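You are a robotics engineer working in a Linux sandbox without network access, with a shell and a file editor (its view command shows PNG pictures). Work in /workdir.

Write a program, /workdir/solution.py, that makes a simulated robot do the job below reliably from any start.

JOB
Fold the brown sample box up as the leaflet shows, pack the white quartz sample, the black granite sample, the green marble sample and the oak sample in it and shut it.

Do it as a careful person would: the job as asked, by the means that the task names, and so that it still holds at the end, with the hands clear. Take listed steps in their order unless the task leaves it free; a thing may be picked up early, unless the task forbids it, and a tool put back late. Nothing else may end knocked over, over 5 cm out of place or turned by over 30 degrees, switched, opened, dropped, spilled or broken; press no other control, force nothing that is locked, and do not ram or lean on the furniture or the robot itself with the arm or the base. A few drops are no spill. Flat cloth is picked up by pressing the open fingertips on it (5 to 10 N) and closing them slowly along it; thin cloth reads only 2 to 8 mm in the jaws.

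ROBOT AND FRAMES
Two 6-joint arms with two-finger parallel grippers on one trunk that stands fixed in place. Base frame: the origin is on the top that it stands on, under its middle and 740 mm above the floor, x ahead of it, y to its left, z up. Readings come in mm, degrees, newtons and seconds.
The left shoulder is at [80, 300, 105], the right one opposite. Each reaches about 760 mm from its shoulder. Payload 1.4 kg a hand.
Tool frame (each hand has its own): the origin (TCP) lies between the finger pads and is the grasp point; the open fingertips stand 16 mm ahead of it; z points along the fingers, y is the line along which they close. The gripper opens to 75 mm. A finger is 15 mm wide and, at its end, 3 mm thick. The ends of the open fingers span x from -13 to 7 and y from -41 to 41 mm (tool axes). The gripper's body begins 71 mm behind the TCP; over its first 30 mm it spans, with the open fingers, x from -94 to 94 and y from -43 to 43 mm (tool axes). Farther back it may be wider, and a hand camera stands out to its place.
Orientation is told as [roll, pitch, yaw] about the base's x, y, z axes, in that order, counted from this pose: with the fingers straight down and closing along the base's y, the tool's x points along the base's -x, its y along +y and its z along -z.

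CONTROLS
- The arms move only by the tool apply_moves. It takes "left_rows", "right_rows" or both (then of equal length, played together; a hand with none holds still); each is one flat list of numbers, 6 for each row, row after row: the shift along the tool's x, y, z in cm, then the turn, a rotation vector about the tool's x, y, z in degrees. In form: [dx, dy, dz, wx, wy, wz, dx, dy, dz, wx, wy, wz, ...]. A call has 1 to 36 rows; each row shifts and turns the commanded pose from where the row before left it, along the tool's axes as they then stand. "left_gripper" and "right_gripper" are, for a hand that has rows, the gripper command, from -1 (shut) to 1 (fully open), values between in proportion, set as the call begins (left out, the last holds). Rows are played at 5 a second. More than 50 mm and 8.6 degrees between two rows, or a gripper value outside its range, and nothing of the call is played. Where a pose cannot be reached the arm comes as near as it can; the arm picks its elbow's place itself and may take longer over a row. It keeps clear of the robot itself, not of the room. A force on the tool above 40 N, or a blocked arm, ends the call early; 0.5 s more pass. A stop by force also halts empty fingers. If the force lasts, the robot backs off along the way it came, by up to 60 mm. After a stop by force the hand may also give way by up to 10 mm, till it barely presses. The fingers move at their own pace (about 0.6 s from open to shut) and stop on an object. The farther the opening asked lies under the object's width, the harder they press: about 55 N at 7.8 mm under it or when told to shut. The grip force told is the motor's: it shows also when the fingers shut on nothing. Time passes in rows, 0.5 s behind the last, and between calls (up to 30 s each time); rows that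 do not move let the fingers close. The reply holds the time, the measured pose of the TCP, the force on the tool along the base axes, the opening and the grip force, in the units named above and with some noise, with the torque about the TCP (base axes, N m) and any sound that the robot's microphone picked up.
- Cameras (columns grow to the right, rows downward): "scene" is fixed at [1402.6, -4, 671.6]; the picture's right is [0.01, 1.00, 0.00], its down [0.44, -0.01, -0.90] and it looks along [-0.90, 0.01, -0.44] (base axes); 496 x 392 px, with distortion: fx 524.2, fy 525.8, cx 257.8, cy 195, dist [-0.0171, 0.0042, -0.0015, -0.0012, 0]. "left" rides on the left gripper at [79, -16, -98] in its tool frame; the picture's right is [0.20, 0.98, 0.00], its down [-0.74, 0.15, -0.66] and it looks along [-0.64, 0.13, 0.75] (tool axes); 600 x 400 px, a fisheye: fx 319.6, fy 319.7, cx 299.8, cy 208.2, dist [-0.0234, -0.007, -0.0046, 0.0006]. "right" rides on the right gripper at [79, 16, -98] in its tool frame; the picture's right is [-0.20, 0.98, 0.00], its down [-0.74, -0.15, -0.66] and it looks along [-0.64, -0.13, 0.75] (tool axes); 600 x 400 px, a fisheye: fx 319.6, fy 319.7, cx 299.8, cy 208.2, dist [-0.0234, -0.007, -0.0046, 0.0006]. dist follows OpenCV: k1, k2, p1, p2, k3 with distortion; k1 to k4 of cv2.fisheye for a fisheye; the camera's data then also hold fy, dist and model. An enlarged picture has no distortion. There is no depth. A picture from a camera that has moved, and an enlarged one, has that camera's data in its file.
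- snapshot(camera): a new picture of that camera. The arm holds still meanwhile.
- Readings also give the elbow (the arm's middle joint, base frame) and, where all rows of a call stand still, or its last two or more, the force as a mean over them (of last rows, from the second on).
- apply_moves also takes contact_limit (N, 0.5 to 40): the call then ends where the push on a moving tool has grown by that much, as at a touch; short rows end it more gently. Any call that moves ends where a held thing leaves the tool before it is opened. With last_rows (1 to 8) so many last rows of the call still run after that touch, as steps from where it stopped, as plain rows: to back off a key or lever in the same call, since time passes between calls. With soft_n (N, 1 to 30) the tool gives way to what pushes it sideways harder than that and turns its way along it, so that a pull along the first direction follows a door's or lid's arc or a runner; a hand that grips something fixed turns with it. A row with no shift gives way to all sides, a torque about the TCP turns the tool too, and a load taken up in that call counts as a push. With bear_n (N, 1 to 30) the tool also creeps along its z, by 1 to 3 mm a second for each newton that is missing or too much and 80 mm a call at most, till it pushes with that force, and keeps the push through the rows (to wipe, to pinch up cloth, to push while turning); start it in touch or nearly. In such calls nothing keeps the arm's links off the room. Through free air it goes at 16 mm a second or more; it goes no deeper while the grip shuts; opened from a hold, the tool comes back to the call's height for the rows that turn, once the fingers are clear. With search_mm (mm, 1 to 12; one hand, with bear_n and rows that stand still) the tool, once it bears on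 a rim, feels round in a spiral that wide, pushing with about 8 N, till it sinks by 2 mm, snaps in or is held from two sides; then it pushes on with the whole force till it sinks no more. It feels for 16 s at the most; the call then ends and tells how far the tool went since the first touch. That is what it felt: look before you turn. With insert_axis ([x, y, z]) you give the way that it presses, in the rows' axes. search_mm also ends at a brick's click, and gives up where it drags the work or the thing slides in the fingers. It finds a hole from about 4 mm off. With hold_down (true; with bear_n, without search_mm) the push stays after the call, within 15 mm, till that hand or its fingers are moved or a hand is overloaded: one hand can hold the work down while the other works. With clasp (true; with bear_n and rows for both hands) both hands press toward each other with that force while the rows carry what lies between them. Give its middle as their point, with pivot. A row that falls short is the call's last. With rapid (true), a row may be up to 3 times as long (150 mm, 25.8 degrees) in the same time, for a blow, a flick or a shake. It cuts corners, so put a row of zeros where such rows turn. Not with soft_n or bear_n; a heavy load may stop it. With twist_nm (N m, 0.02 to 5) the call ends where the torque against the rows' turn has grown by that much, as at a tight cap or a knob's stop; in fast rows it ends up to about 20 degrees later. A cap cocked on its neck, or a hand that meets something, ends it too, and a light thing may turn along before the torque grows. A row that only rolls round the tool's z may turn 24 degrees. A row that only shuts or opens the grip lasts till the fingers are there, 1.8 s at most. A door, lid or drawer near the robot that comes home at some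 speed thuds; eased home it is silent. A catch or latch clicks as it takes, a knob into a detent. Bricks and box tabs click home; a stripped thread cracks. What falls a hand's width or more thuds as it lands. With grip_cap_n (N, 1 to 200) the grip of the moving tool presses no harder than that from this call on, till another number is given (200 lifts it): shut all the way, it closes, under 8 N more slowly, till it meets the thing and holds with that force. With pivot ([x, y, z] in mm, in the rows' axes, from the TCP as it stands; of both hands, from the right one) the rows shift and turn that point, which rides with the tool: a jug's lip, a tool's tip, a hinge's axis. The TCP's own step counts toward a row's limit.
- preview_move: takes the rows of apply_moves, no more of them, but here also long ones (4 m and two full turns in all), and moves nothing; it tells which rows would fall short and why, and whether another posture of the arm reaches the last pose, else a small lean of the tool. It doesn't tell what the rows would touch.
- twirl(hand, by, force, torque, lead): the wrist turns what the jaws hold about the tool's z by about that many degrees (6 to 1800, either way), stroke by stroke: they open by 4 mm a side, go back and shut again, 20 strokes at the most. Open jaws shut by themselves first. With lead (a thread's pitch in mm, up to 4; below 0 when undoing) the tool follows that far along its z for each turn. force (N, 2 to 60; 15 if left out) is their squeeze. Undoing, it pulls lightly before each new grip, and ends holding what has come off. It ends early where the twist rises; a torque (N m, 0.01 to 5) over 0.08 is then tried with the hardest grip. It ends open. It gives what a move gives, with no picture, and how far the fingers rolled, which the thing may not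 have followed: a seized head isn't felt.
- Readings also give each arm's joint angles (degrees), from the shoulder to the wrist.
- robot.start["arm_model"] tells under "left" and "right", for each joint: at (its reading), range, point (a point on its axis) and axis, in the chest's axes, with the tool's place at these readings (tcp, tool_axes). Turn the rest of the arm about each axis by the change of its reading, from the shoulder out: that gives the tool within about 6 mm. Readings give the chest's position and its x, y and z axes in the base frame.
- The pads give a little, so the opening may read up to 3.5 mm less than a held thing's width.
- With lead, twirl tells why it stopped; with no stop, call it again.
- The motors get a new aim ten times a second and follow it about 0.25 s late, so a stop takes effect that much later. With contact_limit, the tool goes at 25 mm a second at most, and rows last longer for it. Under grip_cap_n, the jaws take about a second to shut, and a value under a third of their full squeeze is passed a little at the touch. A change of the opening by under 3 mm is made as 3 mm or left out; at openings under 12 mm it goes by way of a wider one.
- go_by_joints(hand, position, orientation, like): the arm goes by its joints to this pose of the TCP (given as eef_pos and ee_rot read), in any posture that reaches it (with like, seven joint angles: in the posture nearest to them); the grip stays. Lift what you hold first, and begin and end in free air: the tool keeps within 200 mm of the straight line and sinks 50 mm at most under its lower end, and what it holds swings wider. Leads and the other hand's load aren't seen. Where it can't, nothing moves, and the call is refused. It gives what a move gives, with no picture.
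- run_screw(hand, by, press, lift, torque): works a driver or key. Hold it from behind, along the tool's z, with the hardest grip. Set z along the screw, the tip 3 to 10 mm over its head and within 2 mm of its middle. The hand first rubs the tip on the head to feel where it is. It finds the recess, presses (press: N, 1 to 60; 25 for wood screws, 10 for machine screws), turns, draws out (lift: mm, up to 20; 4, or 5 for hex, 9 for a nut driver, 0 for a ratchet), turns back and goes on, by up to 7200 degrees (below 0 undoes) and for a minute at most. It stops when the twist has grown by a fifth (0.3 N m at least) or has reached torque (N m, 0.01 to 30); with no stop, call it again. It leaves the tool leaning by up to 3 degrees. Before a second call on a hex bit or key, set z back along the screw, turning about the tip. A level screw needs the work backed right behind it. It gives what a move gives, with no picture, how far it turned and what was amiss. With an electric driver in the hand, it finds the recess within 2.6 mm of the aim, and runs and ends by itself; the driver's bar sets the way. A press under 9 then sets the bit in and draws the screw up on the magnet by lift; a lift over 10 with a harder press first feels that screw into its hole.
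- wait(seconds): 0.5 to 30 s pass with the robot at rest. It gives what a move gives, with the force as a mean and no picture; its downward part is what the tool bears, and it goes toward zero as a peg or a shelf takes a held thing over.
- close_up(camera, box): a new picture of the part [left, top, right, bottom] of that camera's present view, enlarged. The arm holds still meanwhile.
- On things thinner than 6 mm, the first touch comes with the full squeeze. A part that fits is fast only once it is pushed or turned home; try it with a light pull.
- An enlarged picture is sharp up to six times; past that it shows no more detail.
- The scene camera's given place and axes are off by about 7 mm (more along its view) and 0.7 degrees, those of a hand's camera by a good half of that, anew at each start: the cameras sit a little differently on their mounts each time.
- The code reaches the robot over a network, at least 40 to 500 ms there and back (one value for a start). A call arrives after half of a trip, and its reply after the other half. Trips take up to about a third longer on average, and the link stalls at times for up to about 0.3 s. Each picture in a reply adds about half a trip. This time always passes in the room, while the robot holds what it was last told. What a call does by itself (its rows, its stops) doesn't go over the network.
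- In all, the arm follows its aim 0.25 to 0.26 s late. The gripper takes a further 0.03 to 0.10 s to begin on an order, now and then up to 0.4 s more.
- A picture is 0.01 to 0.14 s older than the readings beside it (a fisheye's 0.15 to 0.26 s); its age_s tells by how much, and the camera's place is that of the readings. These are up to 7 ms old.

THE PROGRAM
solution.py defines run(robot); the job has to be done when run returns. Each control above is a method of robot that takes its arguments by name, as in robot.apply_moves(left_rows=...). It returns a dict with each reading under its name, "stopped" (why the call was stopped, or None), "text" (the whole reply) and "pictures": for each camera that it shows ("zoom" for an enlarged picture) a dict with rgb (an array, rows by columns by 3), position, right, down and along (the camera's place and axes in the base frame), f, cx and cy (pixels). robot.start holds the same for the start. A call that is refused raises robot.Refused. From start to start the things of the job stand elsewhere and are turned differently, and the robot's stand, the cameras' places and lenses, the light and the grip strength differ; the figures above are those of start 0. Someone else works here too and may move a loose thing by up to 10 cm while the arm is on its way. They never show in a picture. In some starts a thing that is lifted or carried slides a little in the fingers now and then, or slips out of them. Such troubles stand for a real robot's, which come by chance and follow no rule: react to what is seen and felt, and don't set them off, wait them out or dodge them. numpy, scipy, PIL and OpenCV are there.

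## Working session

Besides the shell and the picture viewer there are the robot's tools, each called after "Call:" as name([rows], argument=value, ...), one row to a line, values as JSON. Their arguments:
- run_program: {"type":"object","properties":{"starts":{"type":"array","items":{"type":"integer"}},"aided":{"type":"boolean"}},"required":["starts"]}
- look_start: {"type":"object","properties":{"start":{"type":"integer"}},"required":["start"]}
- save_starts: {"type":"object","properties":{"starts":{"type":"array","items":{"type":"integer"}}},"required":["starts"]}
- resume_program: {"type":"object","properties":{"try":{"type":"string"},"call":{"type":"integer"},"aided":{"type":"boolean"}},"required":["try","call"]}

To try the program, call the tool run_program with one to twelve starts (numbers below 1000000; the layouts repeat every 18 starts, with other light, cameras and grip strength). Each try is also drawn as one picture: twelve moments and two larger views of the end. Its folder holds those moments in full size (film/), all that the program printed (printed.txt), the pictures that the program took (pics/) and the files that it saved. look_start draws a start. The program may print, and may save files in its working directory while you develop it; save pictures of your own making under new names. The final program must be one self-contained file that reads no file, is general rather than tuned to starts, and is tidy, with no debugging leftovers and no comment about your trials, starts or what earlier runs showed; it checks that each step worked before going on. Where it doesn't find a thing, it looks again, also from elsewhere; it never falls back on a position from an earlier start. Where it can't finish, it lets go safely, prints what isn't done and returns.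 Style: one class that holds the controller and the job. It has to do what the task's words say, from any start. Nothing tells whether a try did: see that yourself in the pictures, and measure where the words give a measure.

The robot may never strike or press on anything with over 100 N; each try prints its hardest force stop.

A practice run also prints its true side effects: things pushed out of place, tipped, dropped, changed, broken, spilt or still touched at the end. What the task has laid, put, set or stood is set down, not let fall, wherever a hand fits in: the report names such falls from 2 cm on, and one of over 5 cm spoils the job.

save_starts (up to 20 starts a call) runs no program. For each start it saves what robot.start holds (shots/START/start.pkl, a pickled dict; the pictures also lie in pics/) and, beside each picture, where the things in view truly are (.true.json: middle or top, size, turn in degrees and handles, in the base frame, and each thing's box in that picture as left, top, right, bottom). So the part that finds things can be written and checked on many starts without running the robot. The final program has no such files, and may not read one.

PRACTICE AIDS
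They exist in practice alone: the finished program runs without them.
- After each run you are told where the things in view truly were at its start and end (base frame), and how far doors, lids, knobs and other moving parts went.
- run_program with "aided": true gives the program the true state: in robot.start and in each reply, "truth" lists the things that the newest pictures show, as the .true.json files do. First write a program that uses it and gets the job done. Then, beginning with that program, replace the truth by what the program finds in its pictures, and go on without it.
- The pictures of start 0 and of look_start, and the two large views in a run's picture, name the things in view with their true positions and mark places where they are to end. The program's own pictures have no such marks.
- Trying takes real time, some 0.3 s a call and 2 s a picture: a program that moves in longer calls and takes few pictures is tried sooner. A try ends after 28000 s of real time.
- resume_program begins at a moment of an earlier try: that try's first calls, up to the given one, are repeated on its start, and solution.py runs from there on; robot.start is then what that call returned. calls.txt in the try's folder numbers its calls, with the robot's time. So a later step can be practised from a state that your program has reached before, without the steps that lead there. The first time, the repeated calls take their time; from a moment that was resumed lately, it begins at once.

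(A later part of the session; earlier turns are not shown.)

```bash
cd /workdir && sed -n '/^\[64 /,/^\[88 /p' runs/106_start85/log.txt | cut -c1-150; sed -n '/^\[409 /,/^\[428 /p' runs/106_start85/log.txt | cut -c1-150;  sed -n '/^\[510 /,$p' runs/106_start85/log.txt | cut -c1-150
```

```text
[64 159s] track at 244,-102,39 err -5,2,-0 s0.65/165 r0.44/248
[64 159s] measure True 2 s0.64/165 r0.45/249
[64 159s] inspect at 244,-102,39 err -5,2,-0 s0.64/165 r0.45/249
[64 159s] DO fold the left side up  right (-1, 45) room 14 hold 25,40,2 z-44,0,-90 up-31,-31
[67 166s] track at 244,-102,39 err -5,2,-0 s0.64/161 l0.46/167
[70 177s] track at 244,-102,39 err -5,2,-0 r0.41/147
[71 178s]    -135,46,65 e1,1,0 F-0,-0,-0 op0 H-0,-0,-13 | | box 3,-4,0
[72 180s]    -134,47,2 e2,2,7 F-0,-1,-8 op0 H-0,-0,-13 | | box 3,-4,0
[73 182s]    -124,46,2 e0,1,0 F7,-0,-2 op0 H-4,-0,-13 | | box 3,-4,0
[74 184s]    -71,61,34 e47,16,7 F1,-0,-1 op0 H-5,-0,-13 | LS=5 | box 4,-4,0
[75 186s]    -134,46,34 e2,1,0 F-0,0,-0 op0 H-0,-0,-13 | | box 4,-4,0
[76 187s]    -135,46,2 e2,1,5 F-0,-0,-6 op0 H-0,-0,-13 | | box 4,-4,0
[77 189s]    -125,44,2 e-0,-1,2 F7,0,-3 op0 H-4,-0,-13 | | box 4,-4,0
[78 192s]    -116,44,25 e1,-1,-1 F8,0,2 op0 H-5,-0,-13 | LS=33 | box 4,-4,0
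[79 193s]    -105,44,37 e-2,-1,1 F7,-0,-1 op0 H-4,-0,-13 | LS=53 | box 4,-4,0
[80 196s]    -102,38,27 e-55,-7,2 F13,-3,-13 op0 H-4,-0,-13 | LS=39 | box 15,-6,1
[82 206s]    -107,45,80 e-0,0,-0 F-0,0,0 op0 H-2,-0,-14 | LS=26 | box 18,-7,2
[87 220s] track at 255,-95,41 err -8,-0,-1 s0.41/147 r0.31/275 LS 83/26
[87 220s] measure True 2 s0.56/132 r0.44/302 LS 28
[87 220s] inspect at 255,-95,41 err -6,-0,-1 s0.56/132 r0.44/302 LS 28/26
[87 220s] STEP fold the left side up 1 cpu 38
[87 220s] DO fold the left side up  right (-1, 45) room 11 hold 25,40,2 z-15,15,-98 up15,-15
[90 227s] track at 255,-95,41 err -6,-0,-1 s0.58/133 l0.43/165
[93 239s] track at 255,-95,41 err -6,0,-1 r0.42/139
[94 240s]    -136,45,66 e0,0,1 F-0,-0,-1 op0 H-0,0,-12 | | box 4,-4,1
[95 242s]    -135,46,1 e2,1,6 F-0,-0,-7 op0 H-0,0,-12 | | box 4,-4,1
[96 244s]    -125,44,1 e-0,-1,-0 F7,0,-2 op0 H-4,0,-12 | | box 4,-4,1
[97 246s]    -90,46,29 e27,1,2 F3,1,2 op0 H-5,0,-12 | LS=77 | box 4,-4,-0
[98 248s]    -84,48,37 e19,3,0 F3,1,3 op0 H-4,0,-12 | LS=83 | box 4,-4,-0
[99 251s]    -49,47,29 e-2,2,2 F5,-1,-5 op0 H-2,0,-12 | LS=136 LFE=-2 LBE=-2 | box 4,-4,-0
[101 261s]    -107,44,81 e-0,-1,0 F-0,0,-0 op0 H-0,0,-12 | LS=80 | box 4,-4,-0
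[106 276s] track at 255,-95,40 err -5,1,0 s0.63/149 r0.50/287
[106 276s] measure True 2 s0.63/149 r0.51/287 LS 81
[106 276s] inspect at 255,-95,40 err -4,1,0 s0.63/149 r0.51/287 LS 81/80
[106 276s] STEP fold the left front ear in 4 cpu 43
[106 276s] goal 360,-140,90 12 4s
[106 276s] goal 320,-80,60 12 4s
[106 276s] goal 220,-100,20 12 2s
[106 276s] goal 340,-140,100 14 5s
[106 276s] DO move the box 340,-140,100 right (180, -1, 0) room 40 
[109 302s] track at 255,-95,40 err -4,1,0 s0.61/142 r0.45/185
[110 304s]    -85,15,71 e-0,0,-1 F-0,-0,1 op32  | | box 2,-4,-0
[111 305s]    -85,15,23 e-0,0,1 F0,0,-1 op32  | | box 2,-4,-0
[112 306s]    -78,15,22 e-1,0,0 F0,0,-0 op2  | LS=90 | box 0,-3,-0
[113 310s]    -14,-152,23 e-1,-0,1 F0,-0,-0 op2  | LS=88 | box 41,-94,60
[114 311s]    -17,-158,23 e1,1,1 F-0,-0,-0 op32  | LS=80 | box 38,-101,60
[115 312s]    -19,-157,71 e-1,2,-1 F0,-0,1 op32  | | box 38,-101,60
[118 317s] track at 345,-146,100 err -5,1,-0 s0.57/192 l0.53/314
[118 317s] measure True 2 s0.58/192 l0.53/315
[118 317s] inspect at 345,-146,100 err -5,2,-0 s0.58/192 l0.53/315
[118 317s] DO fold the right back ear in  left () room 26 hold -35,-20,2 z44,-0,-90 up0,44
[121 324s] track at 345,-146,100 err -6,1,-0 s0.58/194 r0.41/159
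[124 335s] track at 345,-146,100 err -6,1,-0 l0.52/188
[125 337s]    132,119,72 e2,-0,2 F-1,-0,-1 op46 H1,-0,-11 | | box -2,-5,0
[126 343s]    87,55,32 e4,-1,2 F0,-1,-1 op46 H0,1,-11 | RS=66 RBE=142 | box -2,-5,0
[127 345s]    71,47,32 e4,6,2 F-1,-1,-1 op24 H1,-0,-11 | RS=84 RBE=152 | box -2,-5,0
[128 346s]    74,43,30 e-1,4,0 F0,-1,-0 op7 H1,-0,-11 | RS=89 RBE=172 | box -2,-5,0
[129 350s]    55,30,79 e-0,-2,-1 F-0,0,0 op46 H1,-0,-11 | RS=81 RBE=92 | box -2,-5,0
[134 364s] track at 345,-146,100 err -5,1,-1 s0.56/182 r0.43/261
[134 364s] measure True 2 s0.57/182 r0.43/261 RBE 93
[134 364s] inspect at 345,-146,100 err -5,1,-0 s0.57/182 r0.43/261 RBE 93/92
[134 364s] STEP fold the left front ear in 3 cpu 70
[134 364s] DO fold the left front ear in  right () room 29 hold 35,20,2 z-44,-44,-79 up-44,-44
[137 372s] track at 345,-146,100 err -5,1,-1 s0.58/178 l0.42/190
[140 378s] track at 345,-146,100 err -5,1,-1 r0.43/135
[141 380s]    -131,-119,70 e-1,0,-1 F0,-0,0 op46 H-1,-0,-13 | RS=75 | box -2,-5,1
[142 387s]    -89,-52,28 e-5,3,-2 F-0,1,1 op46 H-1,-1,-13 | LS=69 LFE=151 | box -2,-5,1
[143 388s]    -69,-48,30 e-3,-7,0 F0,1,-0 op24 H-1,-1,-13 | LS=83 LFE=154 | box -2,-5,1
[144 390s]    -75,-45,29 e1,-5,-1 F-0,1,1 op12 H-1,-1,-13 | LS=86 LFE=169 | box -2,-5,1
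[145 394s]    -57,-31,77 e-2,0,-3 F0,-0,2 op46 H-1,-1,-13 | LS=80 LFE=91 | box -2,-5,1
[150 404s] track at 345,-146,100 err -5,1,-0 s0.56/177 r0.41/235
[150 404s] measure True 2 s0.56/182 r0.43/232 LFE 91
[150 404s] inspect at 345,-146,100 err -5,1,-0 s0.56/182 r0.43/232 LFE 91/91
[150 404s] STEP fold the left back ear in 2 cpu 75
[150 404s] goal 320,-80,60 12 3s
[150 404s] goal 220,-100,20 8 3s
[150 404s] DO move the box 320,-80,60 right (180, -1, 0) room 40 
[153 418s] track at 345,-146,100 err -5,1,-0 s0.56/169 r0.44/195
[154 420s]    -84,14,74 e1,-1,2 F-0,0,-1 op32  | | box -2,-5,0
[155 422s]    -85,15,25 e-1,-0,3 F0,0,-2 op32  | | box -2,-5,0
[156 423s]    -77,15,24 e-1,0,2 F0,-0,-2 op2  | LS=90 | box -2,-5,0
[157 425s]    14,69,25 e-4,-0,3 F1,-0,-3 op2  | RS=79 | box 62,5,-39
[158 426s]    11,75,22 e-0,0,0 F0,-0,-0 op32  | LS=80 | box 62,5,-39
[159 428s]    11,75,70 e-1,1,-2 F-0,-0,2 op32  | | box 62,5,-39
[162 431s] track at 325,-85,61 err -5,-0,-0 s0.61/169 r0.51/313
[162 431s] measure True 2 s0.62/169 r0.51/311
[162 431s] inspect at 325,-85,61 err -5,-0,-0 s0.62/169 r0.51/311
[162 431s] DO fold the left back ear in  right () room 17 hold 0,200,2 z-62,0,-79 up-44,44
[165 440s] track at 325,-85,61 err -4,-0,-0 s0.61/172 l0.47/134
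[168 450s] track at 326,-86,61 err -5,1,-0 r0.50/165
[169 452s]    -130,117,70 e-0,-2,-1 F-0,0,1 op46 H-4,-1,-17 | | box 2,-5,0
[170 458s]    -86,53,30 e-3,-2,-0 F-1,-1,0 op46 H-3,-1,-17 | LS=66 LBE=142 | box 2,-5,0
[171 460s]    -73,45,29 e-6,4,-1 F1,-1,-0 op24 H-4,-1,-17 | LS=83 LBE=153 | box 2,-5,0
[172 462s]    -75,45,29 e0,6,-1 F-0,-1,-0 op7 H-4,-1,-17 | LS=90 LBE=172 | box 2,-5,0
[173 466s]    -55,31,79 e0,-0,-1 F-0,0,1 op46 H-4,-1,-17 | LS=81 LBE=92 | box 2,-5,0
[178 481s] track at 326,-87,61 err -4,0,-0 s0.61/184 r0.48/301
[178 481s] measure True 2 s0.61/184 r0.48/301 LBE 93
[178 481s] inspect at 326,-87,61 err -4,0,-0 s0.61/184 r0.48/301 LBE 93/92
[178 481s] STEP fold the right front ear in 1 cpu 89
[178 481s] goal 220,-100,20 16 0s
[178 481s] DO move the box 220,-100,20 right (180, 1, 0) room 14 
[181 487s] track at 326,-87,61 err -4,-0,-0 s0.62/182 r0.43/186
[182 489s]    -84,-15,72 e1,-0,0 F-0,-0,-0 op32  | | box 2,-3,0
[183 490s]    -83,-16,24 e2,-1,2 F-0,-0,-1 op32  | | box 2,-3,0
[184 492s]    -76,-16,23 e-0,-2,1 F0,-0,-1 op2  | LS=90 | box 1,-6,0
[185 494s]    -123,121,25 e5,-1,3 F-0,0,-3 op2  | | box -52,75,-41
[186 496s]    -133,125,23 e2,-2,1 F-0,0,-1 op32  | LS=81 | box -52,75,-41
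[187 497s]    -135,125,70 e-1,-2,-2 F-0,1,2 op32  | | box -52,75,-41
[190 500s] track at 231,-96,20 err -4,-0,-0 s0.60/151 r0.46/329
[190 500s] measure True 2 s0.60/152 r0.46/328
[190 500s] inspect at 231,-96,20 err -3,-0,-0 s0.60/152 r0.46/328
[190 500s] DO fold the right front ear in  right () room 19 hold -35,20,2 z-0,-44,-90 up-31,31
[193 508s] track at 231,-96,20 err -3,-0,-0 s0.58/145 l0.48/204
[196 515s] track at 231,-96,20 err -3,-0,-0 r0.38/143
[197 516s]    130,-120,73 e1,-1,2 F0,0,-1 op46 H-0,-1,-13 | | box 3,-1,0
[198 523s]    88,-54,30 e5,1,0 F1,1,0 op46 H-1,-2,-13 | RS=67 RFE=144 | box 3,-1,0
[199 524s]    74,-47,32 e7,-6,2 F-1,2,-1 op24 H-0,-1,-13 | RS=81 RFE=153 | box 3,-1,0
[200 526s]    77,-46,32 e2,-7,2 F-0,2,-2 op12 H-0,-1,-13 | RS=84 RFE=169 | box 3,-1,0
[201 530s]    55,-33,79 e-1,-2,-1 F0,0,0 op46 H-0,-1,-13 | RS=81 RFE=91 | box 3,-1,0
[206 540s] track at 231,-96,20 err -3,-1,-0 s0.59/152 r0.47/227
[206 540s] measure True 2 s0.59/152 r0.47/227 RFE 90
[206 540s] inspect at 231,-96,20 err -3,-1,-0 s0.59/152 r0.47/227 RFE 90/91
[206 540s] STEP crease the wall top 1 cpu 98
[206 540s] DO crease the wall top  right (1,) room 16 hold 0,25,2 z31,-31,-90 up-31,-31
[209 549s] track at 231,-96,20 err -3,-1,-0 s0.59/149 l0.48/233
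[212 556s] track at 232,-96,20 err -4,-1,-0 r0.38/150
[213 557s]    0,-188,66 e0,-0,1 F-0,-0,-1 op0 H-0,-1,-13 | | box 4,-0,0
[214 559s]    2,-188,-1 e2,-1,4 F-0,-0,-4 op0 H-0,-1,-13 | | box 4,-0,0
[215 561s]    1,-177,-0 e1,-2,1 F0,7,-2 op0 H0,-5,-13 | | box 4,-0,0
[216 562s]    1,-176,14 e1,-1,1 F0,7,-1 op0 H0,-5,-13 | FW=3 WT=5 IW=5 | box 4,-0,0
[217 564s]    1,-169,33 e1,-3,1 F-0,7,-1 op0 H0,-5,-13 | FW=9 WT=12 IW=11 | box 4,-0,0
[218 566s]    2,-151,49 e2,1,0 F-0,6,-2 op0 H0,-5,-13 | FW=4 WT=44 IW=14 | box 4,-0,0
[219 567s]    2,-120,53 e2,14,2 F-0,3,-4 op0 H-0,-4,-13 | FW=0 WT=86 IW=12 | box 4,-0,0
[220 568s]    1,-105,51 e1,11,0 F-0,2,-3 op0 H-0,-3,-13 | FW=5 WT=100 | box 4,-0,0
[221 570s]    1,-100,48 e1,8,0 F-0,2,-3 op0 H-0,-3,-13 | WT=108 | box 4,-0,0
[222 570s]    2,-97,42 e2,4,-0 F-0,2,-4 op0 H-0,-2,-13 | WT=116 | box 4,-0,0
[224 580s]    -1,-169,88 e-1,0,-1 F0,0,1 op0 H-0,-1,-13 | FW=0 WT=68 IW=1 | box 4,-0,0
[229 592s] track at 232,-96,20 err -4,-1,-0 s0.62/147 r0.48/229
[229 592s] measure True 2 s0.62/148 r0.49/226 WT 67
[229 592s] inspect at 232,-96,20 err -4,-1,-0 s0.62/148 r0.49/226 WT 67/68
[229 592s] STEP fold the front wall up 1 cpu 102
[229 592s] DO fold the front wall up  right (1,) room 21 hold 0,5,2 z-0,-44,-90 up0,44
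[232 601s] track at 232,-96,20 err -4,-1,-0 s0.61/145 l0.46/215
[235 607s] track at 232,-96,20 err -4,-1,-0 r0.50/159
[236 609s]    1,-135,77 e1,0,2 F-0,-0,-2 op44 H-0,-0,-12 | | box 4,-1,0
[237 610s]    1,-135,28 e1,-0,2 F-0,0,-2 op44 H-0,-0,-12 | | box 4,-1,0
[238 612s]    0,-125,28 e0,-0,1 F-0,-0,-1 op2 H-0,-0,-11 | WT=85 IW=4 | box 3,-2,0
[239 612s]    -1,-122,41 e-1,1,1 F0,1,3 op2 H-0,-1,-12 | FW=14 WT=75 IW=1 | box 3,-2,0
[240 614s]    1,-117,53 e1,1,1 F-0,2,2 op2 H-0,-1,-11 | FW=30 WT=62 | box 4,-2,0
[241 615s]    1,-110,62 e1,0,0 F-0,3,3 op2 H-0,-1,-11 | FW=43 WT=51 IW=-3 | box 4,-2,0
[242 616s]    2,-101,69 e2,0,-0 F-0,3,2 op2 H-0,-2,-11 | FW=57 WT=40 IW=-5 | box 4,-2,0
[243 617s]    1,-90,74 e1,-1,0 F-0,4,1 op2 H-0,-2,-11 | FW=70 WT=28 | box 4,-2,0
[244 618s]    1,-77,77 e1,-0,1 F-0,4,-1 op2 H-0,-2,-11 | FW=86 WT=13 IW=-8 | box 4,-3,0
[246 625s]    2,-111,62 e2,-1,1 F-0,0,-1 op2 H-1,0,-11 | FW=46 WT=45 IW=1 | box 4,-3,0
[247 626s]    1,-110,61 e1,-2,0 F-0,0,-0 op44 H-0,0,-11 | | box 4,-3,0
[248 627s]    -0,-110,105 e-0,-2,-2 F0,0,1 op44 H-0,0,-11 | | box 4,-3,0
[253 639s] track at 233,-98,20 err -4,0,0 s0.62/153 r0.50/294
[253 639s] measure True 2 s0.62/153 r0.52/290 FW 42 WT 50 LS 81 RS 81
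[253 639s] inspect at 233,-98,20 err -4,-0,0 s0.62/153 r0.52/290 FW 42/46 WT 50/45 LS 81/80 RS 81/81
[253 639s] STEP lock the front wall 1 cpu 109
[253 639s] DO lock the front wall  right (1,) room 30 hold 0,25,2 z-0,-62,-79 up-44,44
[256 648s] track at 233,-98,20 err -4,-0,0 s0.61/147 l0.53/206
[259 655s] track at 234,-99,20 err -5,1,0 r0.53/165
[260 656s]    -13,-163,113 e-1,0,3 F-0,-0,-2 op52 H-0,-0,-12 | | box 4,-2,-0
[261 658s]    -11,-163,77 e1,1,3 F-0,-0,-3 op52 H-0,-0,-12 | | box 4,-2,-0
[262 659s]    -11,-139,76 e1,-1,2 F-0,-0,-2 op52 H-0,-0,-12 | WT=48 | box 4,-2,-0
[263 660s]    -11,-109,82 e1,2,1 F-0,1,-1 op52 H-0,-1,-12 | FW=65 WT=52 | box 4,-2,-0
[264 662s]    -13,-87,79 e-1,1,1 F0,1,-1 op52 H-0,-1,-12 | FW=74 WT=61 | box 4,-2,-0
[265 663s]    -13,-67,70 e-1,0,2 F0,1,-3 op52 H-0,-1,-12 | FW=87 WT=65 IW=5 LFE=99 RFE=98 | box 4,-2,-0
[266 664s]    -13,-62,56 e-1,-2,2 F0,0,-6 op52 H-0,-0,-12 | WT=79 IW=8 LS=86 LFE=104 RS=86 RFE=102 | box 4,-2,-0
[267 666s]    -13,-62,45 e-1,-1,1 F0,-0,-6 op52 H-0,-0,-12 | WT=92 LS=92 RS=91 | box 4,-2,-0
[268 666s]    -13,-63,42 e-1,1,8 F0,-1,-11 op52 H-0,-0,-12 | IW=13 | box 4,-2,-0
[269 668s]    -13,-60,40 e-1,3,10 F0,-0,-15 op46 H-0,-0,-12 | WT=88 IW=19 | box 4,-2,-0
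[270 669s]    -13,-61,37 e-1,4,11 F0,-0,-17 op39 H-0,-0,-12 | FW=89 WT=83 IW=31 LFE=101 RFE=99 | box 4,-3,-0
[271 671s] STOPPED stopped in row 4 (right hand): the held thing left the tool; the commanded pose is now the measured one
[272 672s]    -13,-67,29 e-1,0,4 F0,0,-8 op22 H-0,-1,-13 | WT=98 IW=48 LFE=92 RFE=92 | box 3,-2,-0
[273 674s]    -13,-70,29 e-1,3,7 F0,-0,-10 op16 H-0,-1,-13 | WT=89 IW=72 LS=89 | box 3,-2,-0
[274 675s]    -13,-67,18 e-1,0,2 F0,0,-4 op24 H-0,-1,-13 | WT=93 IW=63 LFE=90 RFE=90 | box 3,-2,-0
[275 676s]    -13,-68,17 e-1,2,9 F0,0,-8 op19 H-0,-1,-13 | WT=84 IW=78 RS=89 | box 3,-2,-0
[276 678s]    -13,-71,18 e-1,3,10 F0,0,-8 op14 H-0,-1,-13 | WT=72 IW=99 | box 3,-2,-0
[277 679s]    -13,-70,18 e-1,1,-2 F0,-1,2 op17 H-0,-1,-13 | WT=77 IW=91 | box 3,-2,-0
[278 681s]    -13,-71,17 e-1,2,-3 F0,-1,3 op14 H-0,-1,-13 | WT=71 IW=101 | box 3,-2,-0
[279 684s]    -13,-73,17 e-1,0,7 F0,0,-6 op10 H-0,-1,-13 | WT=69 IW=109 | box 3,-2,-0
[280 685s]    -12,-70,12 e0,1,4 F0,0,-4 op16 H-0,-1,-13 | WT=74 IW=97 | box 3,-2,-0
[281 686s]    -13,-71,14 e-1,0,-6 F0,-0,5 op16 H-0,-1,-13 | | box 3,-2,-0
[282 688s]    -13,-72,14 e-1,2,-6 F0,-1,5 op14 H-0,-1,-13 | WT=70 IW=103 | box 3,-2,-0
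[283 690s]    -12,-72,13 e-0,2,3 F0,-0,-3 op14 H-0,-1,-13 | | box 3,-2,-0
[284 691s]    -12,-71,12 e-0,0,4 F0,0,-4 op15 H-0,-1,-13 | WT=73 IW=99 | box 3,-2,-0
[285 692s]    -13,-71,14 e-1,0,-6 F0,-0,5 op15 H-0,-1,-13 | | box 3,-2,-0
[286 694s]    -13,-74,14 e-1,-1,-6 F0,-0,5 op9 H-0,-1,-13 | WT=70 IW=110 | box 3,-2,-0
[287 697s]    -12,-73,12 e-0,-0,2 F0,0,-2 op9 H-0,-1,-13 | WT=78 IW=102 | box 3,-2,-0
[288 698s]    -11,-71,9 e1,-0,1 F-0,0,-1 op16 H-0,-1,-13 | | box 3,-2,-0
[289 699s]    -13,-71,18 e-1,0,-2 F0,-0,2 op16 H-0,-1,-13 | | box 3,-2,-0
[290 701s]    -12,-74,18 e-0,-0,-2 F-0,0,2 op9 H-0,-1,-13 | | box 3,-2,-0
[291 703s]    -12,-73,18 e-0,-0,8 F0,1,-7 op9 H-0,-1,-13 | | box 3,-2,-0
[292 704s]    -12,-71,8 e0,-0,0 F-0,0,-0 op16 H-0,-1,-13 | | box 3,-2,-0
[293 705s]    -12,-72,17 e-0,-0,-3 F0,0,3 op16 H-0,-1,-13 | | box 3,-2,-0
[294 707s]    -12,-74,17 e0,-0,-3 F-0,0,2 op9 H-0,-1,-13 | | box 3,-2,-0
[295 709s]    -12,-73,16 e0,-0,6 F-0,1,-6 op9 H-0,-1,-13 | | box 3,-2,-0
[296 711s]    -11,-71,8 e1,0,0 F-0,0,-0 op16 H-0,-1,-13 | IW=100 | box 3,-2,-0
[297 712s]    -11,-66,7 e1,0,-1 F-0,0,1 op26 H-0,-1,-13 | | box 3,-2,-0
[298 713s]    -12,-65,77 e-0,1,-3 F-0,-0,3 op26 H-0,-1,-13 | | box 3,-2,-0
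[299 714s]    -0,-69,79 e-0,2,-1 F-0,-0,1 op0 H-0,-1,-13 | | box 3,-2,-0
[300 717s] heard: click, click
[300 717s]    1,-69,49 e1,2,-1 F-0,0,-16 op0 H-0,-1,-13 | WT=86 IW=94 | box 3,-2,-0
[301 719s]    -0,-69,92 e-0,2,-3 F0,-0,3 op0 H-0,-1,-13 | | box 3,-2,-0
[308 731s] track at 233,-98,20 err -4,-1,0 s0.60/156 r0.49/272
[308 731s] measure True 2 s0.60/156 r0.49/270
[308 731s] inspect at 233,-98,20 err -4,-1,0 s0.60/156 r0.49/270
< truncated lines 210-229 >
...,-1 op9  | BW=38 | box 8,-2,1
[330 790s]    -15,-74,23 e0,-0,1 F0,0,-0 op36  | | box 8,-2,1
[331 791s]    -16,-73,69 e-1,1,-3 F-0,0,1 op36  | | box 8,-2,1
[334 793s] track at 485,-294,41 err -7,-1,-1 s0.64/259 r0.53/306
[334 793s] measure True 2 s0.64/258 r0.54/306 BW 38
[334 793s] inspect at 485,-294,41 err -7,-1,-1 s0.64/258 r0.54/306 BW 38/38
[334 793s] STEP bend the left wing 2 cpu 130
[334 793s] DO bend the left wing  left (0,) room 29 hold 0,-5,2 z21,-0,-98 up15,15
[337 802s] track at 485,-294,41 err -6,-1,-1 s0.65/266 r0.43/178
[340 812s] track at 485,-294,41 err -6,-1,-1 l0.46/75
[341 813s]    -96,238,127 e-1,-0,0 F0,-0,-0 op40 H1,0,-12 | | box 5,-4,1
[342 815s]    -95,197,93 e-0,2,0 F0,-1,-1 op40 H1,0,-12 | | box 5,-4,1
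[343 816s]    -96,196,95 e-1,1,2 F0,-1,-1 op2 H1,0,-12 | | box 5,-4,1
[344 821s]    -60,172,118 e-3,-0,-0 F0,-0,0 op2 H1,0,-12 | flap=-12 LLW=128 | box 5,-4,1
[346 827s]    -79,182,112 e-2,1,2 F0,-1,-0 op2 H1,0,-12 | flap=-1 LLW=76 | box 5,-4,1
[347 828s]    -79,182,111 e-2,1,1 F0,-1,-0 op24 H1,0,-12 | LLW=72 | box 5,-4,1
[348 829s]    -78,222,143 e-1,-3,-1 F0,1,1 op24 H1,0,-12 | | box 5,-4,1
[353 840s] track at 485,-294,41 err -7,-0,-1 s0.66/247 r0.53/293
[353 840s] measure True 2 s0.65/246 r0.53/294 LLW 72 BW 38
[353 840s] inspect at 485,-294,41 err -6,-0,-1 s0.65/246 r0.53/294 BW 38/38 LLW 72/72
[353 840s] STEP bend the right wing 1 cpu 135
[353 840s] goal 200,120,-180 18 11s
[353 840s] DO move the box 200,120,-180 right (0, 1, 25) room 26 
[356 861s] track at 485,-294,41 err -6,-0,-0 s0.63/249 r0.52/223
[357 863s]    84,15,75 e-0,-0,3 F0,-0,-1 op32  | | box 5,-4,0
[358 865s]    86,14,27 e2,-1,5 F0,-0,-1 op32  | | box 5,-4,0
[359 866s]    80,14,24 e3,-1,2 F-0,-0,-0 op2  | | box 9,-3,0
[361 879s]    -7,537,32 e4,3,10 F1,1,-4 op2  | | box 69,496,140
[362 880s]    -14,541,29 e3,2,7 F1,1,-3 op32  | | box 69,496,140
[363 881s]    -17,538,70 e-1,-1,-2 F-0,-0,1 op32  | | box 69,496,140
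[366 884s] track at 209,127,-179 err -3,-4,-0 s0.57/200 r0.40/280
[366 884s] measure True 2 s0.57/200 r0.42/279
[366 884s] inspect at 209,127,-179 err -3,-4,-0 s0.57/200 r0.42/279
[366 884s] DO bend the right wing  right (15,) room 13 hold 0,-5,2 z-15,15,-98 up-0,21
[369 892s] track at 209,127,-179 err -2,-4,-0 s0.57/192 l0.46/197
[372 904s] track at 209,127,-179 err -2,-4,-1 r0.38/73
[373 905s]    108,236,128 e-1,0,1 F-1,-1,-1 op40 H-1,0,-14 | | box -2,-4,1
[374 907s]    94,195,95 e-1,1,2 F-1,-2,-1 op40 H-1,0,-14 | | box -2,-4,1
[375 908s]    93,195,95 e-1,0,2 F-0,-1,-1 op2 H-1,0,-14 | | box -2,-4,1
[376 913s]    59,174,120 e2,2,2 F0,-1,-2 op2 H-1,0,-14 | RLW=128 | box -2,-4,-0
[378 919s]    78,182,113 e0,1,2 F-1,-1,-2 op2 H-1,0,-14 | RLW=75 | box -2,-4,-0
[379 920s]    77,182,112 e0,2,1 F-0,-1,-1 op24 H-1,0,-14 | RLW=72 | box -2,-4,-0
[380 921s]    81,215,153 e-0,1,-2 F0,0,1 op24 H-1,0,-14 | | box -2,-4,-0
[385 934s] track at 209,127,-179 err -2,-4,-1 s0.64/188 r0.53/279
[385 934s] measure True 2 s0.62/187 r0.54/280 RLW 78 BW 37
[385 934s] inspect at 209,127,-179 err -2,-3,-1 s0.62/187 r0.54/280 BW 37/37 RLW 78/72
[385 934s] STEP bend the flap 1 cpu 160
[385 934s] goal 180,100,170 21 7s
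[385 934s] DO move the box 180,100,170 right (0, 1, 0) room 20 
[388 948s] track at 209,127,-179 err -2,-3,-1 s0.61/141 r0.48/234
[389 951s]    85,15,74 e0,-0,2 F-0,-0,-1 op32  | | box -2,-3,1
[390 952s]    85,16,24 e1,1,2 F-0,-0,-1 op32  | | box -2,-3,1
[391 954s]    78,17,24 e1,1,2 F-0,-0,-1 op2  | | box -1,-4,1
[392 955s]    103,27,24 e-2,2,2 F0,-0,-1 op2  | | box 19,21,-9
[393 956s]    112,25,23 e-1,2,1 F0,-0,-0 op32  | | box 19,22,-10
[394 957s]    112,25,71 e-1,2,-1 F0,0,0 op32  | | box 19,22,-10
[397 959s] track at 188,102,170 err -3,-3,0 s0.57/193 r0.55/254
[397 959s] measure True 2 s0.58/193 r0.56/253
[397 959s] inspect at 188,102,170 err -2,-3,0 s0.58/193 r0.56/253
[397 959s] goal 180,80,-170 23 4s
[397 959s] DO move the box 180,80,-170 right (0, 1, 0) room 20 
[400 969s] track at 188,102,170 err -2,-3,0 s0.59/161 r0.51/233
[401 971s]    84,16,73 e-1,1,1 F0,0,-0 op32  | | box -2,-3,-0
[402 972s]    84,16,24 e-0,1,2 F0,-0,-1 op32  | | box -2,-3,-0
[403 974s]    77,16,23 e1,1,1 F-0,0,-0 op2  | | box -2,-4,1
[404 975s]    68,57,23 e-1,-3,1 F0,0,-1 op2  | | box -3,13,20
[405 976s]    77,63,22 e-0,0,-0 F0,-0,0 op32  | | box -2,14,20
[406 977s]    76,64,69 e-1,1,-3 F0,-0,1 op32  | | box -2,14,20
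[409 981s] track at 185,85,-170 err -2,-3,-0 s0.61/182 r0.51/282
[409 981s] measure True 2 s0.61/182 r0.51/282
[409 981s] inspect at 185,85,-170 err -2,-3,-0 s0.61/182 r0.51/282
[409 981s] DO bend the flap  right (-1, 0) room 9 hold 0,-40,2 z15,15,-98 up-21,-0
[412 989s] track at 185,85,-170 err -2,-3,-0 s0.61/186 l0.46/203
[415 996s] track at 185,85,-170 err -2,-3,-0 r0.26/114
[416 998s]    5,286,159 e-0,1,2 F-0,-3,-2 op40 H-0,1,-15 | | box -3,-3,0
[417 1000s]    5,242,125 e-0,1,1 F-0,-2,-2 op40 H-0,1,-15 | | box -3,-3,0
[418 1001s]    5,242,125 e-0,1,1 F-0,-2,-1 op2 H-0,1,-15 | | box -3,-3,0
[419 1005s]    6,260,28 e1,-1,1 F-0,1,-1 op2 H-0,1,-15 | flap=112 | box -3,-3,0
[421 1015s]    4,258,79 e-1,1,-1 F0,-0,1 op2 H-0,0,-15 | flap=67 | box -3,-3,0
[422 1016s]    5,259,81 e0,0,1 F0,-0,-0 op44 H-0,0,-15 | | box -3,-3,0
[423 1018s]    7,262,146 e2,1,-1 F-0,0,1 op44 H-0,0,-15 | | box -3,-3,0
[428 1028s] track at 185,85,-170 err -2,-3,-1 s0.64/222 r0.53/281
[428 1028s] measure True 2 s0.63/222 r0.54/282 flap 65 BW 16
[428 1028s] inspect at 185,85,-170 err -2,-3,-1 s0.63/222 r0.54/282 BW 16/16 flap 65/65
[428 1028s] STEP set the left wing 2 cpu 188
[428 1028s] DO set the right wing  right (180, 25) room 18 hold -40,112,2 z21,-0,-98 up0,-21
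[431 1036s] track at 185,85,-170 err -2,-3,-1 s0.62/218 l0.43/157
[434 1043s] track at 185,83,-170 err -2,-1,-1 r0.30/229 BW -1/13
[435 1045s]    113,207,77 e1,2,2 F-1,-1,-3 op0 H0,-0,-11 | BW=13 | box -2,-0,1
[436 1046s]    112,203,24 e1,-2,2 F-1,-0,-2 op0 H0,-0,-11 | | box -2,-0,1
[437 1049s]    53,206,23 e1,1,-0 F-4,-0,-1 op0 H2,-0,-11 | RLW=134 | box -1,1,1
[438 1051s]    47,206,10 e2,1,3 F-2,-1,-10 op0 H0,-0,-11 | RLW=171 | box -1,1,1
[440 1055s]    82,205,74 e-0,0,-1 F0,0,1 op0 H0,-0,-11 | RLW=96 | box -1,1,1
[445 1066s] track at 184,84,-170 err -2,-2,0 s0.63/215 r0.53/335
[445 1066s] measure True 2 s0.63/216 r0.53/335 RLW 98 BW 13
[445 1066s] inspect at 184,84,-170 err -2,-2,0 s0.63/216 r0.53/335 BW 13/14 RLW 98/96
[445 1066s] STEP set the left wing 1 cpu 193
[445 1066s] DO set the left wing  right (90, 0) room 9 hold 40,112,2 z-15,15,-98 up-15,15
[448 1073s] track at 184,84,-170 err -2,-2,0 s0.62/208 l0.47/159
[451 1080s] track at 184,83,-170 err -2,-1,0 r0.50/103 BW -0/12
[452 1082s]    -113,206,77 e-1,1,2 F-0,-0,-1 op0 H-0,0,-13 | | box -2,-1,-0
[453 1083s]    -114,205,25 e-2,-0,3 F-0,-0,-1 op0 H-0,0,-13 | | box -2,-1,-0
[454 1086s]    -46,206,23 e6,1,-0 F3,-0,-2 op0 H-3,0,-13 | LLW=140 | box -3,-0,-0
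[455 1088s]    -38,207,5 e6,2,-2 F0,-0,-6 op0 H-1,0,-13 | LLW=172 | box -3,-0,-0
[457 1092s]    -82,204,76 e0,-1,1 F-0,0,-0 op0 H-0,0,-13 | LLW=97 | box -3,-0,-0
[462 1103s] track at 184,85,-170 err -1,-3,-0 s0.62/216 r0.56/272
[462 1103s] measure True 2 s0.63/217 r0.57/273 LLW 91 BW 12
[462 1103s] inspect at 184,85,-170 err -1,-3,-0 s0.63/217 r0.57/273 BW 12/13 LLW 91/97
[462 1103s] STEP pack the white quartz sample 1 cpu 198
[462 1103s] DO pack the white quartz sample  right (270, 12) room 33 
[471 1126s] track at 184,85,-170 err -1,-2,-0 s0.58/199 r0.51/182
[472 1129s]    -27,33,72 e3,1,1 F-0,-0,-0 op44  | | box -2,-2,0
[473 1131s]    -28,32,13 e2,0,6 F-1,-1,-3 op44  | | box -2,-2,0
[474 1132s]    -28,33,13 e2,1,4 F-0,-1,-2 op54  | | box -2,-2,0
[475 1133s]    -29,32,76 e1,-0,-3 F-0,0,1 op54  | | box -2,-2,0
[478 1137s] track at 184,85,-170 err -1,-3,-0 s0.59/210 r0.52/315
[478 1137s] measure True 2 s0.59/211 r0.52/315
[478 1137s] inspect at 184,85,-170 err -1,-3,-0 s0.59/211 r0.52/315
[478 1137s] STEP pack the black granite sample 1 cpu 203
[478 1137s] DO pack the black granite sample  right (270, 24) room 40 
[486 1154s] track at 184,85,-170 err -2,-3,-0 s0.56/182 r0.53/166
[487 1156s]    32,36,69 e2,4,-2 F-0,-0,0 op45  | | box -2,-2,0
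[488 1158s]    32,32,15 e2,-0,8 F-1,-2,-5 op45  | | box -2,-2,0
[489 1159s]    31,30,16 e1,-2,7 F-0,-1,-4 op54  | | box -2,-2,0
[490 1160s]    32,34,79 e2,2,-0 F-0,-0,-0 op54  | | box -2,-2,0
[493 1164s] track at 184,85,-170 err -1,-3,-0 s0.59/211 r0.53/316
[493 1164s] measure True 2 s0.60/211 r0.53/315
[493 1164s] inspect at 184,85,-170 err -1,-3,-0 s0.60/211 r0.53/315
[493 1164s] STEP pack the green marble sample 1 cpu 208
[493 1164s] DO pack the green marble sample  right (180, 24) room 40 
[503 1183s] track at 184,85,-170 err -1,-3,-0 s0.57/191 r0.44/183
[504 1185s]    -29,-26,69 e1,0,-2 F-0,0,1 op45  | | box -2,-2,0
[505 1187s]    -28,-27,16 e2,-1,8 F-1,-1,-3 op45  | | box -2,-2,0
[506 1188s]    -30,-27,16 e0,-1,7 F-1,-1,-3 op54  | | box -2,-2,0
[507 1189s]    -28,-25,77 e2,1,-2 F-0,0,0 op54  | | box -2,-2,0
[510 1192s] track at 184,85,-170 err -1,-3,-0 s0.58/210 r0.54/310
[510 1192s] measure True 2 s0.58/211 r0.54/310
[510 1192s] inspect at 184,85,-170 err -1,-3,-0 s0.58/211 r0.54/310
[510 1192s] STEP pack the oak sample 1 cpu 213
[510 1192s] DO pack the oak sample  right (270, 24) room 40 
[522 1218s] track at 184,85,-170 err -1,-3,-0 s0.57/189 r0.54/163
[523 1221s]    31,-25,73 e1,1,2 F-0,-1,-1 op44  | | box -2,-2,0
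[524 1223s]    30,-29,16 e-0,-3,9 F-0,-1,-3 op44  | | box -2,-2,0
[525 1224s]    30,-29,16 e-0,-3,7 F-0,-1,-3 op54  | | box -2,-2,0
[526 1225s]    31,-26,77 e1,-0,-2 F-0,0,1 op54  | | box -2,-2,0
[529 1229s] track at 184,85,-170 err -1,-2,-0 s0.58/211 r0.55/311
[529 1229s] measure True 2 s0.58/211 r0.55/312
[529 1229s] inspect at 184,85,-170 err -1,-2,-0 s0.58/211 r0.55/312
[529 1229s] STEP fold the lid up 1 cpu 220
[529 1229s] DO fold the lid up  right (180,) room 10 hold 0,-73,50 z0,21,-98 up15,-15
[532 1236s] track at 184,85,-170 err -1,-2,-0 s0.59/212 l0.41/156
[535 1243s] track at 184,85,-170 err -2,-2,-0 r0.42/183
[536 1244s]    0,303,51 e0,-2,2 F0,0,-1 op0 H0,1,-10 | | box -2,-2,0
[537 1249s]    3,78,167 e3,2,-0 F-0,-1,-0 op0 H0,1,-10 | lid=8 | box -2,-2,0
[538 1252s]    8,27,143 e8,27,22 F0,-14,-14 op0 H-2,2,-12 | lid=25 flap=50 | box 4,-8,5
[540 1258s]    1,234,160 e1,-0,-0 F-0,0,1 op0 H-2,2,-11 | lid=12 flap=53 | box 5,-8,5
[545 1266s] track at 176,90,-165 err -0,-3,-1 s0.54/199 l0.51/279 flap 65/53
[545 1266s] measure True 2 s0.54/198 l0.52/280 BW 42 lid 12
[545 1266s] inspect at 176,90,-165 err -0,-3,-0 s0.54/198 l0.52/280 BW 42/42 lid 12/12 flap 65/53
[545 1266s] STEP shut the lid 1 cpu 228
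[545 1266s] DO shut the lid  left (225, -120, -30) room 10 hold 0,-17,97 z-0,-44,-90 up0,44
[548 1277s] track at 176,90,-165 err -0,-3,-0 s0.55/216 r0.51/96 flap 65/53
[552 1287s] track at 176,90,-165 err 1,0,-0 l0.17/125 s0.20/125 flap 65/53
[553 1291s]    -29,-93,120 e1,-2,-0 F0,2,-1 op0 H-1,-1,-2 | BW=90 lid=62 | box 1,0,0
[554 1293s]    -29,-62,84 e1,-1,-2 F-0,4,-0 op0 H-0,-1,-2 | lid=69 flap=98 | box 1,0,0
[555 1295s]    -30,-68,56 e0,-1,-1 F-0,4,1 op0 H-1,-3,-5 | lid=81 | box 1,1,0
[556 1296s]    -28,-98,62 e2,-1,-0 F-0,0,0 op0 H-1,-1,-2 | lid=86 flap=91 | box 1,1,0
[557 1298s]    -39,-118,99 e3,-1,-2 F-1,-1,1 op0 H-1,-1,-2 | lid=93 flap=87 | box 1,1,0
[562 1304s] track at 177,89,-165 err -2,-3,0 s0.57/179 r0.57/227
[562 1304s] measure True 2 s0.57/180 r0.57/226 BW 86 lid 95
[562 1304s] inspect at 177,89,-165 err -2,-3,0 s0.57/180 r0.57/226 BW 86/88 lid 95/93
[563 1314s] END cpu 239
[409 981s] track at 185,85,-170 err -2,-3,-0 s0.61/182 r0.51/282
[409 981s] measure True 2 s0.61/182 r0.51/282
[409 981s] inspect at 185,85,-170 err -2,-3,-0 s0.61/182 r0.51/282
[409 981s] DO bend the flap  right (-1, 0) room 9 hold 0,-40,2 z15,15,-98 up-21,-0
[412 989s] track at 185,85,-170 err -2,-3,-0 s0.61/186 l0.46/203
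[415 996s] track at 185,85,-170 err -2,-3,-0 r0.26/114
[416 998s]    5,286,159 e-0,1,2 F-0,-3,-2 op40 H-0,1,-15 | | box -3,-3,0
[417 1000s]    5,242,125 e-0,1,1 F-0,-2,-2 op40 H-0,1,-15 | | box -3,-3,0
[418 1001s]    5,242,125 e-0,1,1 F-0,-2,-1 op2 H-0,1,-15 | | box -3,-3,0
[419 1005s]    6,260,28 e1,-1,1 F-0,1,-1 op2 H-0,1,-15 | flap=112 | box -3,-3,0
[421 1015s]    4,258,79 e-1,1,-1 F0,-0,1 op2 H-0,0,-15 | flap=67 | box -3,-3,0
[422 1016s]    5,259,81 e0,0,1 F0,-0,-0 op44 H-0,0,-15 | | box -3,-3,0
[423 1018s]    7,262,146 e2,1,-1 F-0,0,1 op44 H-0,0,-15 | | box -3,-3,0
[428 1028s] track at 185,85,-170 err -2,-3,-1 s0.64/222 r0.53/281
[510 1192s] track at 184,85,-170 err -1,-3,-0 s0.58/210 r0.54/310
[510 1192s] measure True 2 s0.58/211 r0.54/310
[510 1192s] inspect at 184,85,-170 err -1,-3,-0 s0.58/211 r0.54/310
[510 1192s] STEP pack the oak sample 1 cpu 213
[510 1192s] DO pack the oak sample  right (270, 24) room 40 
[522 1218s] track at 184,85,-170 err -1,-3,-0 s0.57/189 r0.54/163
[523 1221s]    31,-25,73 e1,1,2 F-0,-1,-1 op44  | | box -2,-2,0
[524 1223s]    30,-29,16 e-0,-3,9 F-0,-1,-3 op44  | | box -2,-2,0
[525 1224s]    30,-29,16 e-0,-3,7 F-0,-1,-3 op54  | | box -2,-2,0
[526 1225s]    31,-26,77 e1,-0,-2 F-0,0,1 op54  | | box -2,-2,0
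[529 1229s] track at 184,85,-170 err -1,-2,-0 s0.58/211 r0.55/311
[529 1229s] measure True 2 s0.58/211 r0.55/312
[529 1229s] inspect at 184,85,-170 err -1,-2,-0 s0.58/211 r0.55/312
[529 1229s] STEP fold the lid up 1 cpu 220
[529 1229s] DO fold the lid up  right (180,) room 10 hold 0,-73,50 z0,21,-98 up15,-15
[532 1236s] track at 184,85,-170 err -1,-2,-0 s0.59/212 l0.41/156
[535 1243s] track at 184,85,-170 err -2,-2,-0 r0.42/183
[536 1244s]    0,303,51 e0,-2,2 F0,0,-1 op0 H0,1,-10 | | box -2,-2,0
[537 1249s]    3,78,167 e3,2,-0 F-0,-1,-0 op0 H0,1,-10 | lid=8 | box -2,-2,0
[538 1252s]    8,27,143 e8,27,22 F0,-14,-14 op0 H-2,2,-12 | lid=25 flap=50 | box 4,-8,5
[540 1258s]    1,234,160 e1,-0,-0 F-0,0,1 op0 H-2,2,-11 | lid=12 flap=53 | box 5,-8,5
[545 1266s] track at 176,90,-165 err -0,-3,-1 s0.54/199 l0.51/279 flap 65/53
[545 1266s] measure True 2 s0.54/198 l0.52/280 BW 42 lid 12
[545 1266s] inspect at 176,90,-165 err -0,-3,-0 s0.54/198 l0.52/280 BW 42/42 lid 12/12 flap 65/53
[545 1266s] STEP shut the lid 1 cpu 228
[545 1266s] DO shut the lid  left (225, -120, -30) room 10 hold 0,-17,97 z-0,-44,-90 up0,44
[548 1277s] track at 176,90,-165 err -0,-3,-0 s0.55/216 r0.51/96 flap 65/53
[552 1287s] track at 176,90,-165 err 1,0,-0 l0.17/125 s0.20/125 flap 65/53
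[553 1291s]    -29,-93,120 e1,-2,-0 F0,2,-1 op0 H-1,-1,-2 | BW=90 lid=62 | box 1,0,0
[554 1293s]    -29,-62,84 e1,-1,-2 F-0,4,-0 op0 H-0,-1,-2 | lid=69 flap=98 | box 1,0,0
[555 1295s]    -30,-68,56 e0,-1,-1 F-0,4,1 op0 H-1,-3,-5 | lid=81 | box 1,1,0
[556 1296s]    -28,-98,62 e2,-1,-0 F-0,0,0 op0 H-1,-1,-2 | lid=86 flap=91 | box 1,1,0
[557 1298s]    -39,-118,99 e3,-1,-2 F-1,-1,1 op0 H-1,-1,-2 | lid=93 flap=87 | box 1,1,0
[562 1304s] track at 177,89,-165 err -2,-3,0 s0.57/179 r0.57/227
[562 1304s] measure True 2 s0.57/180 r0.57/226 BW 86 lid 95
[562 1304s] inspect at 177,89,-165 err -2,-3,0 s0.57/180 r0.57/226 BW 86/88 lid 95/93
[563 1314s] END cpu 239
```

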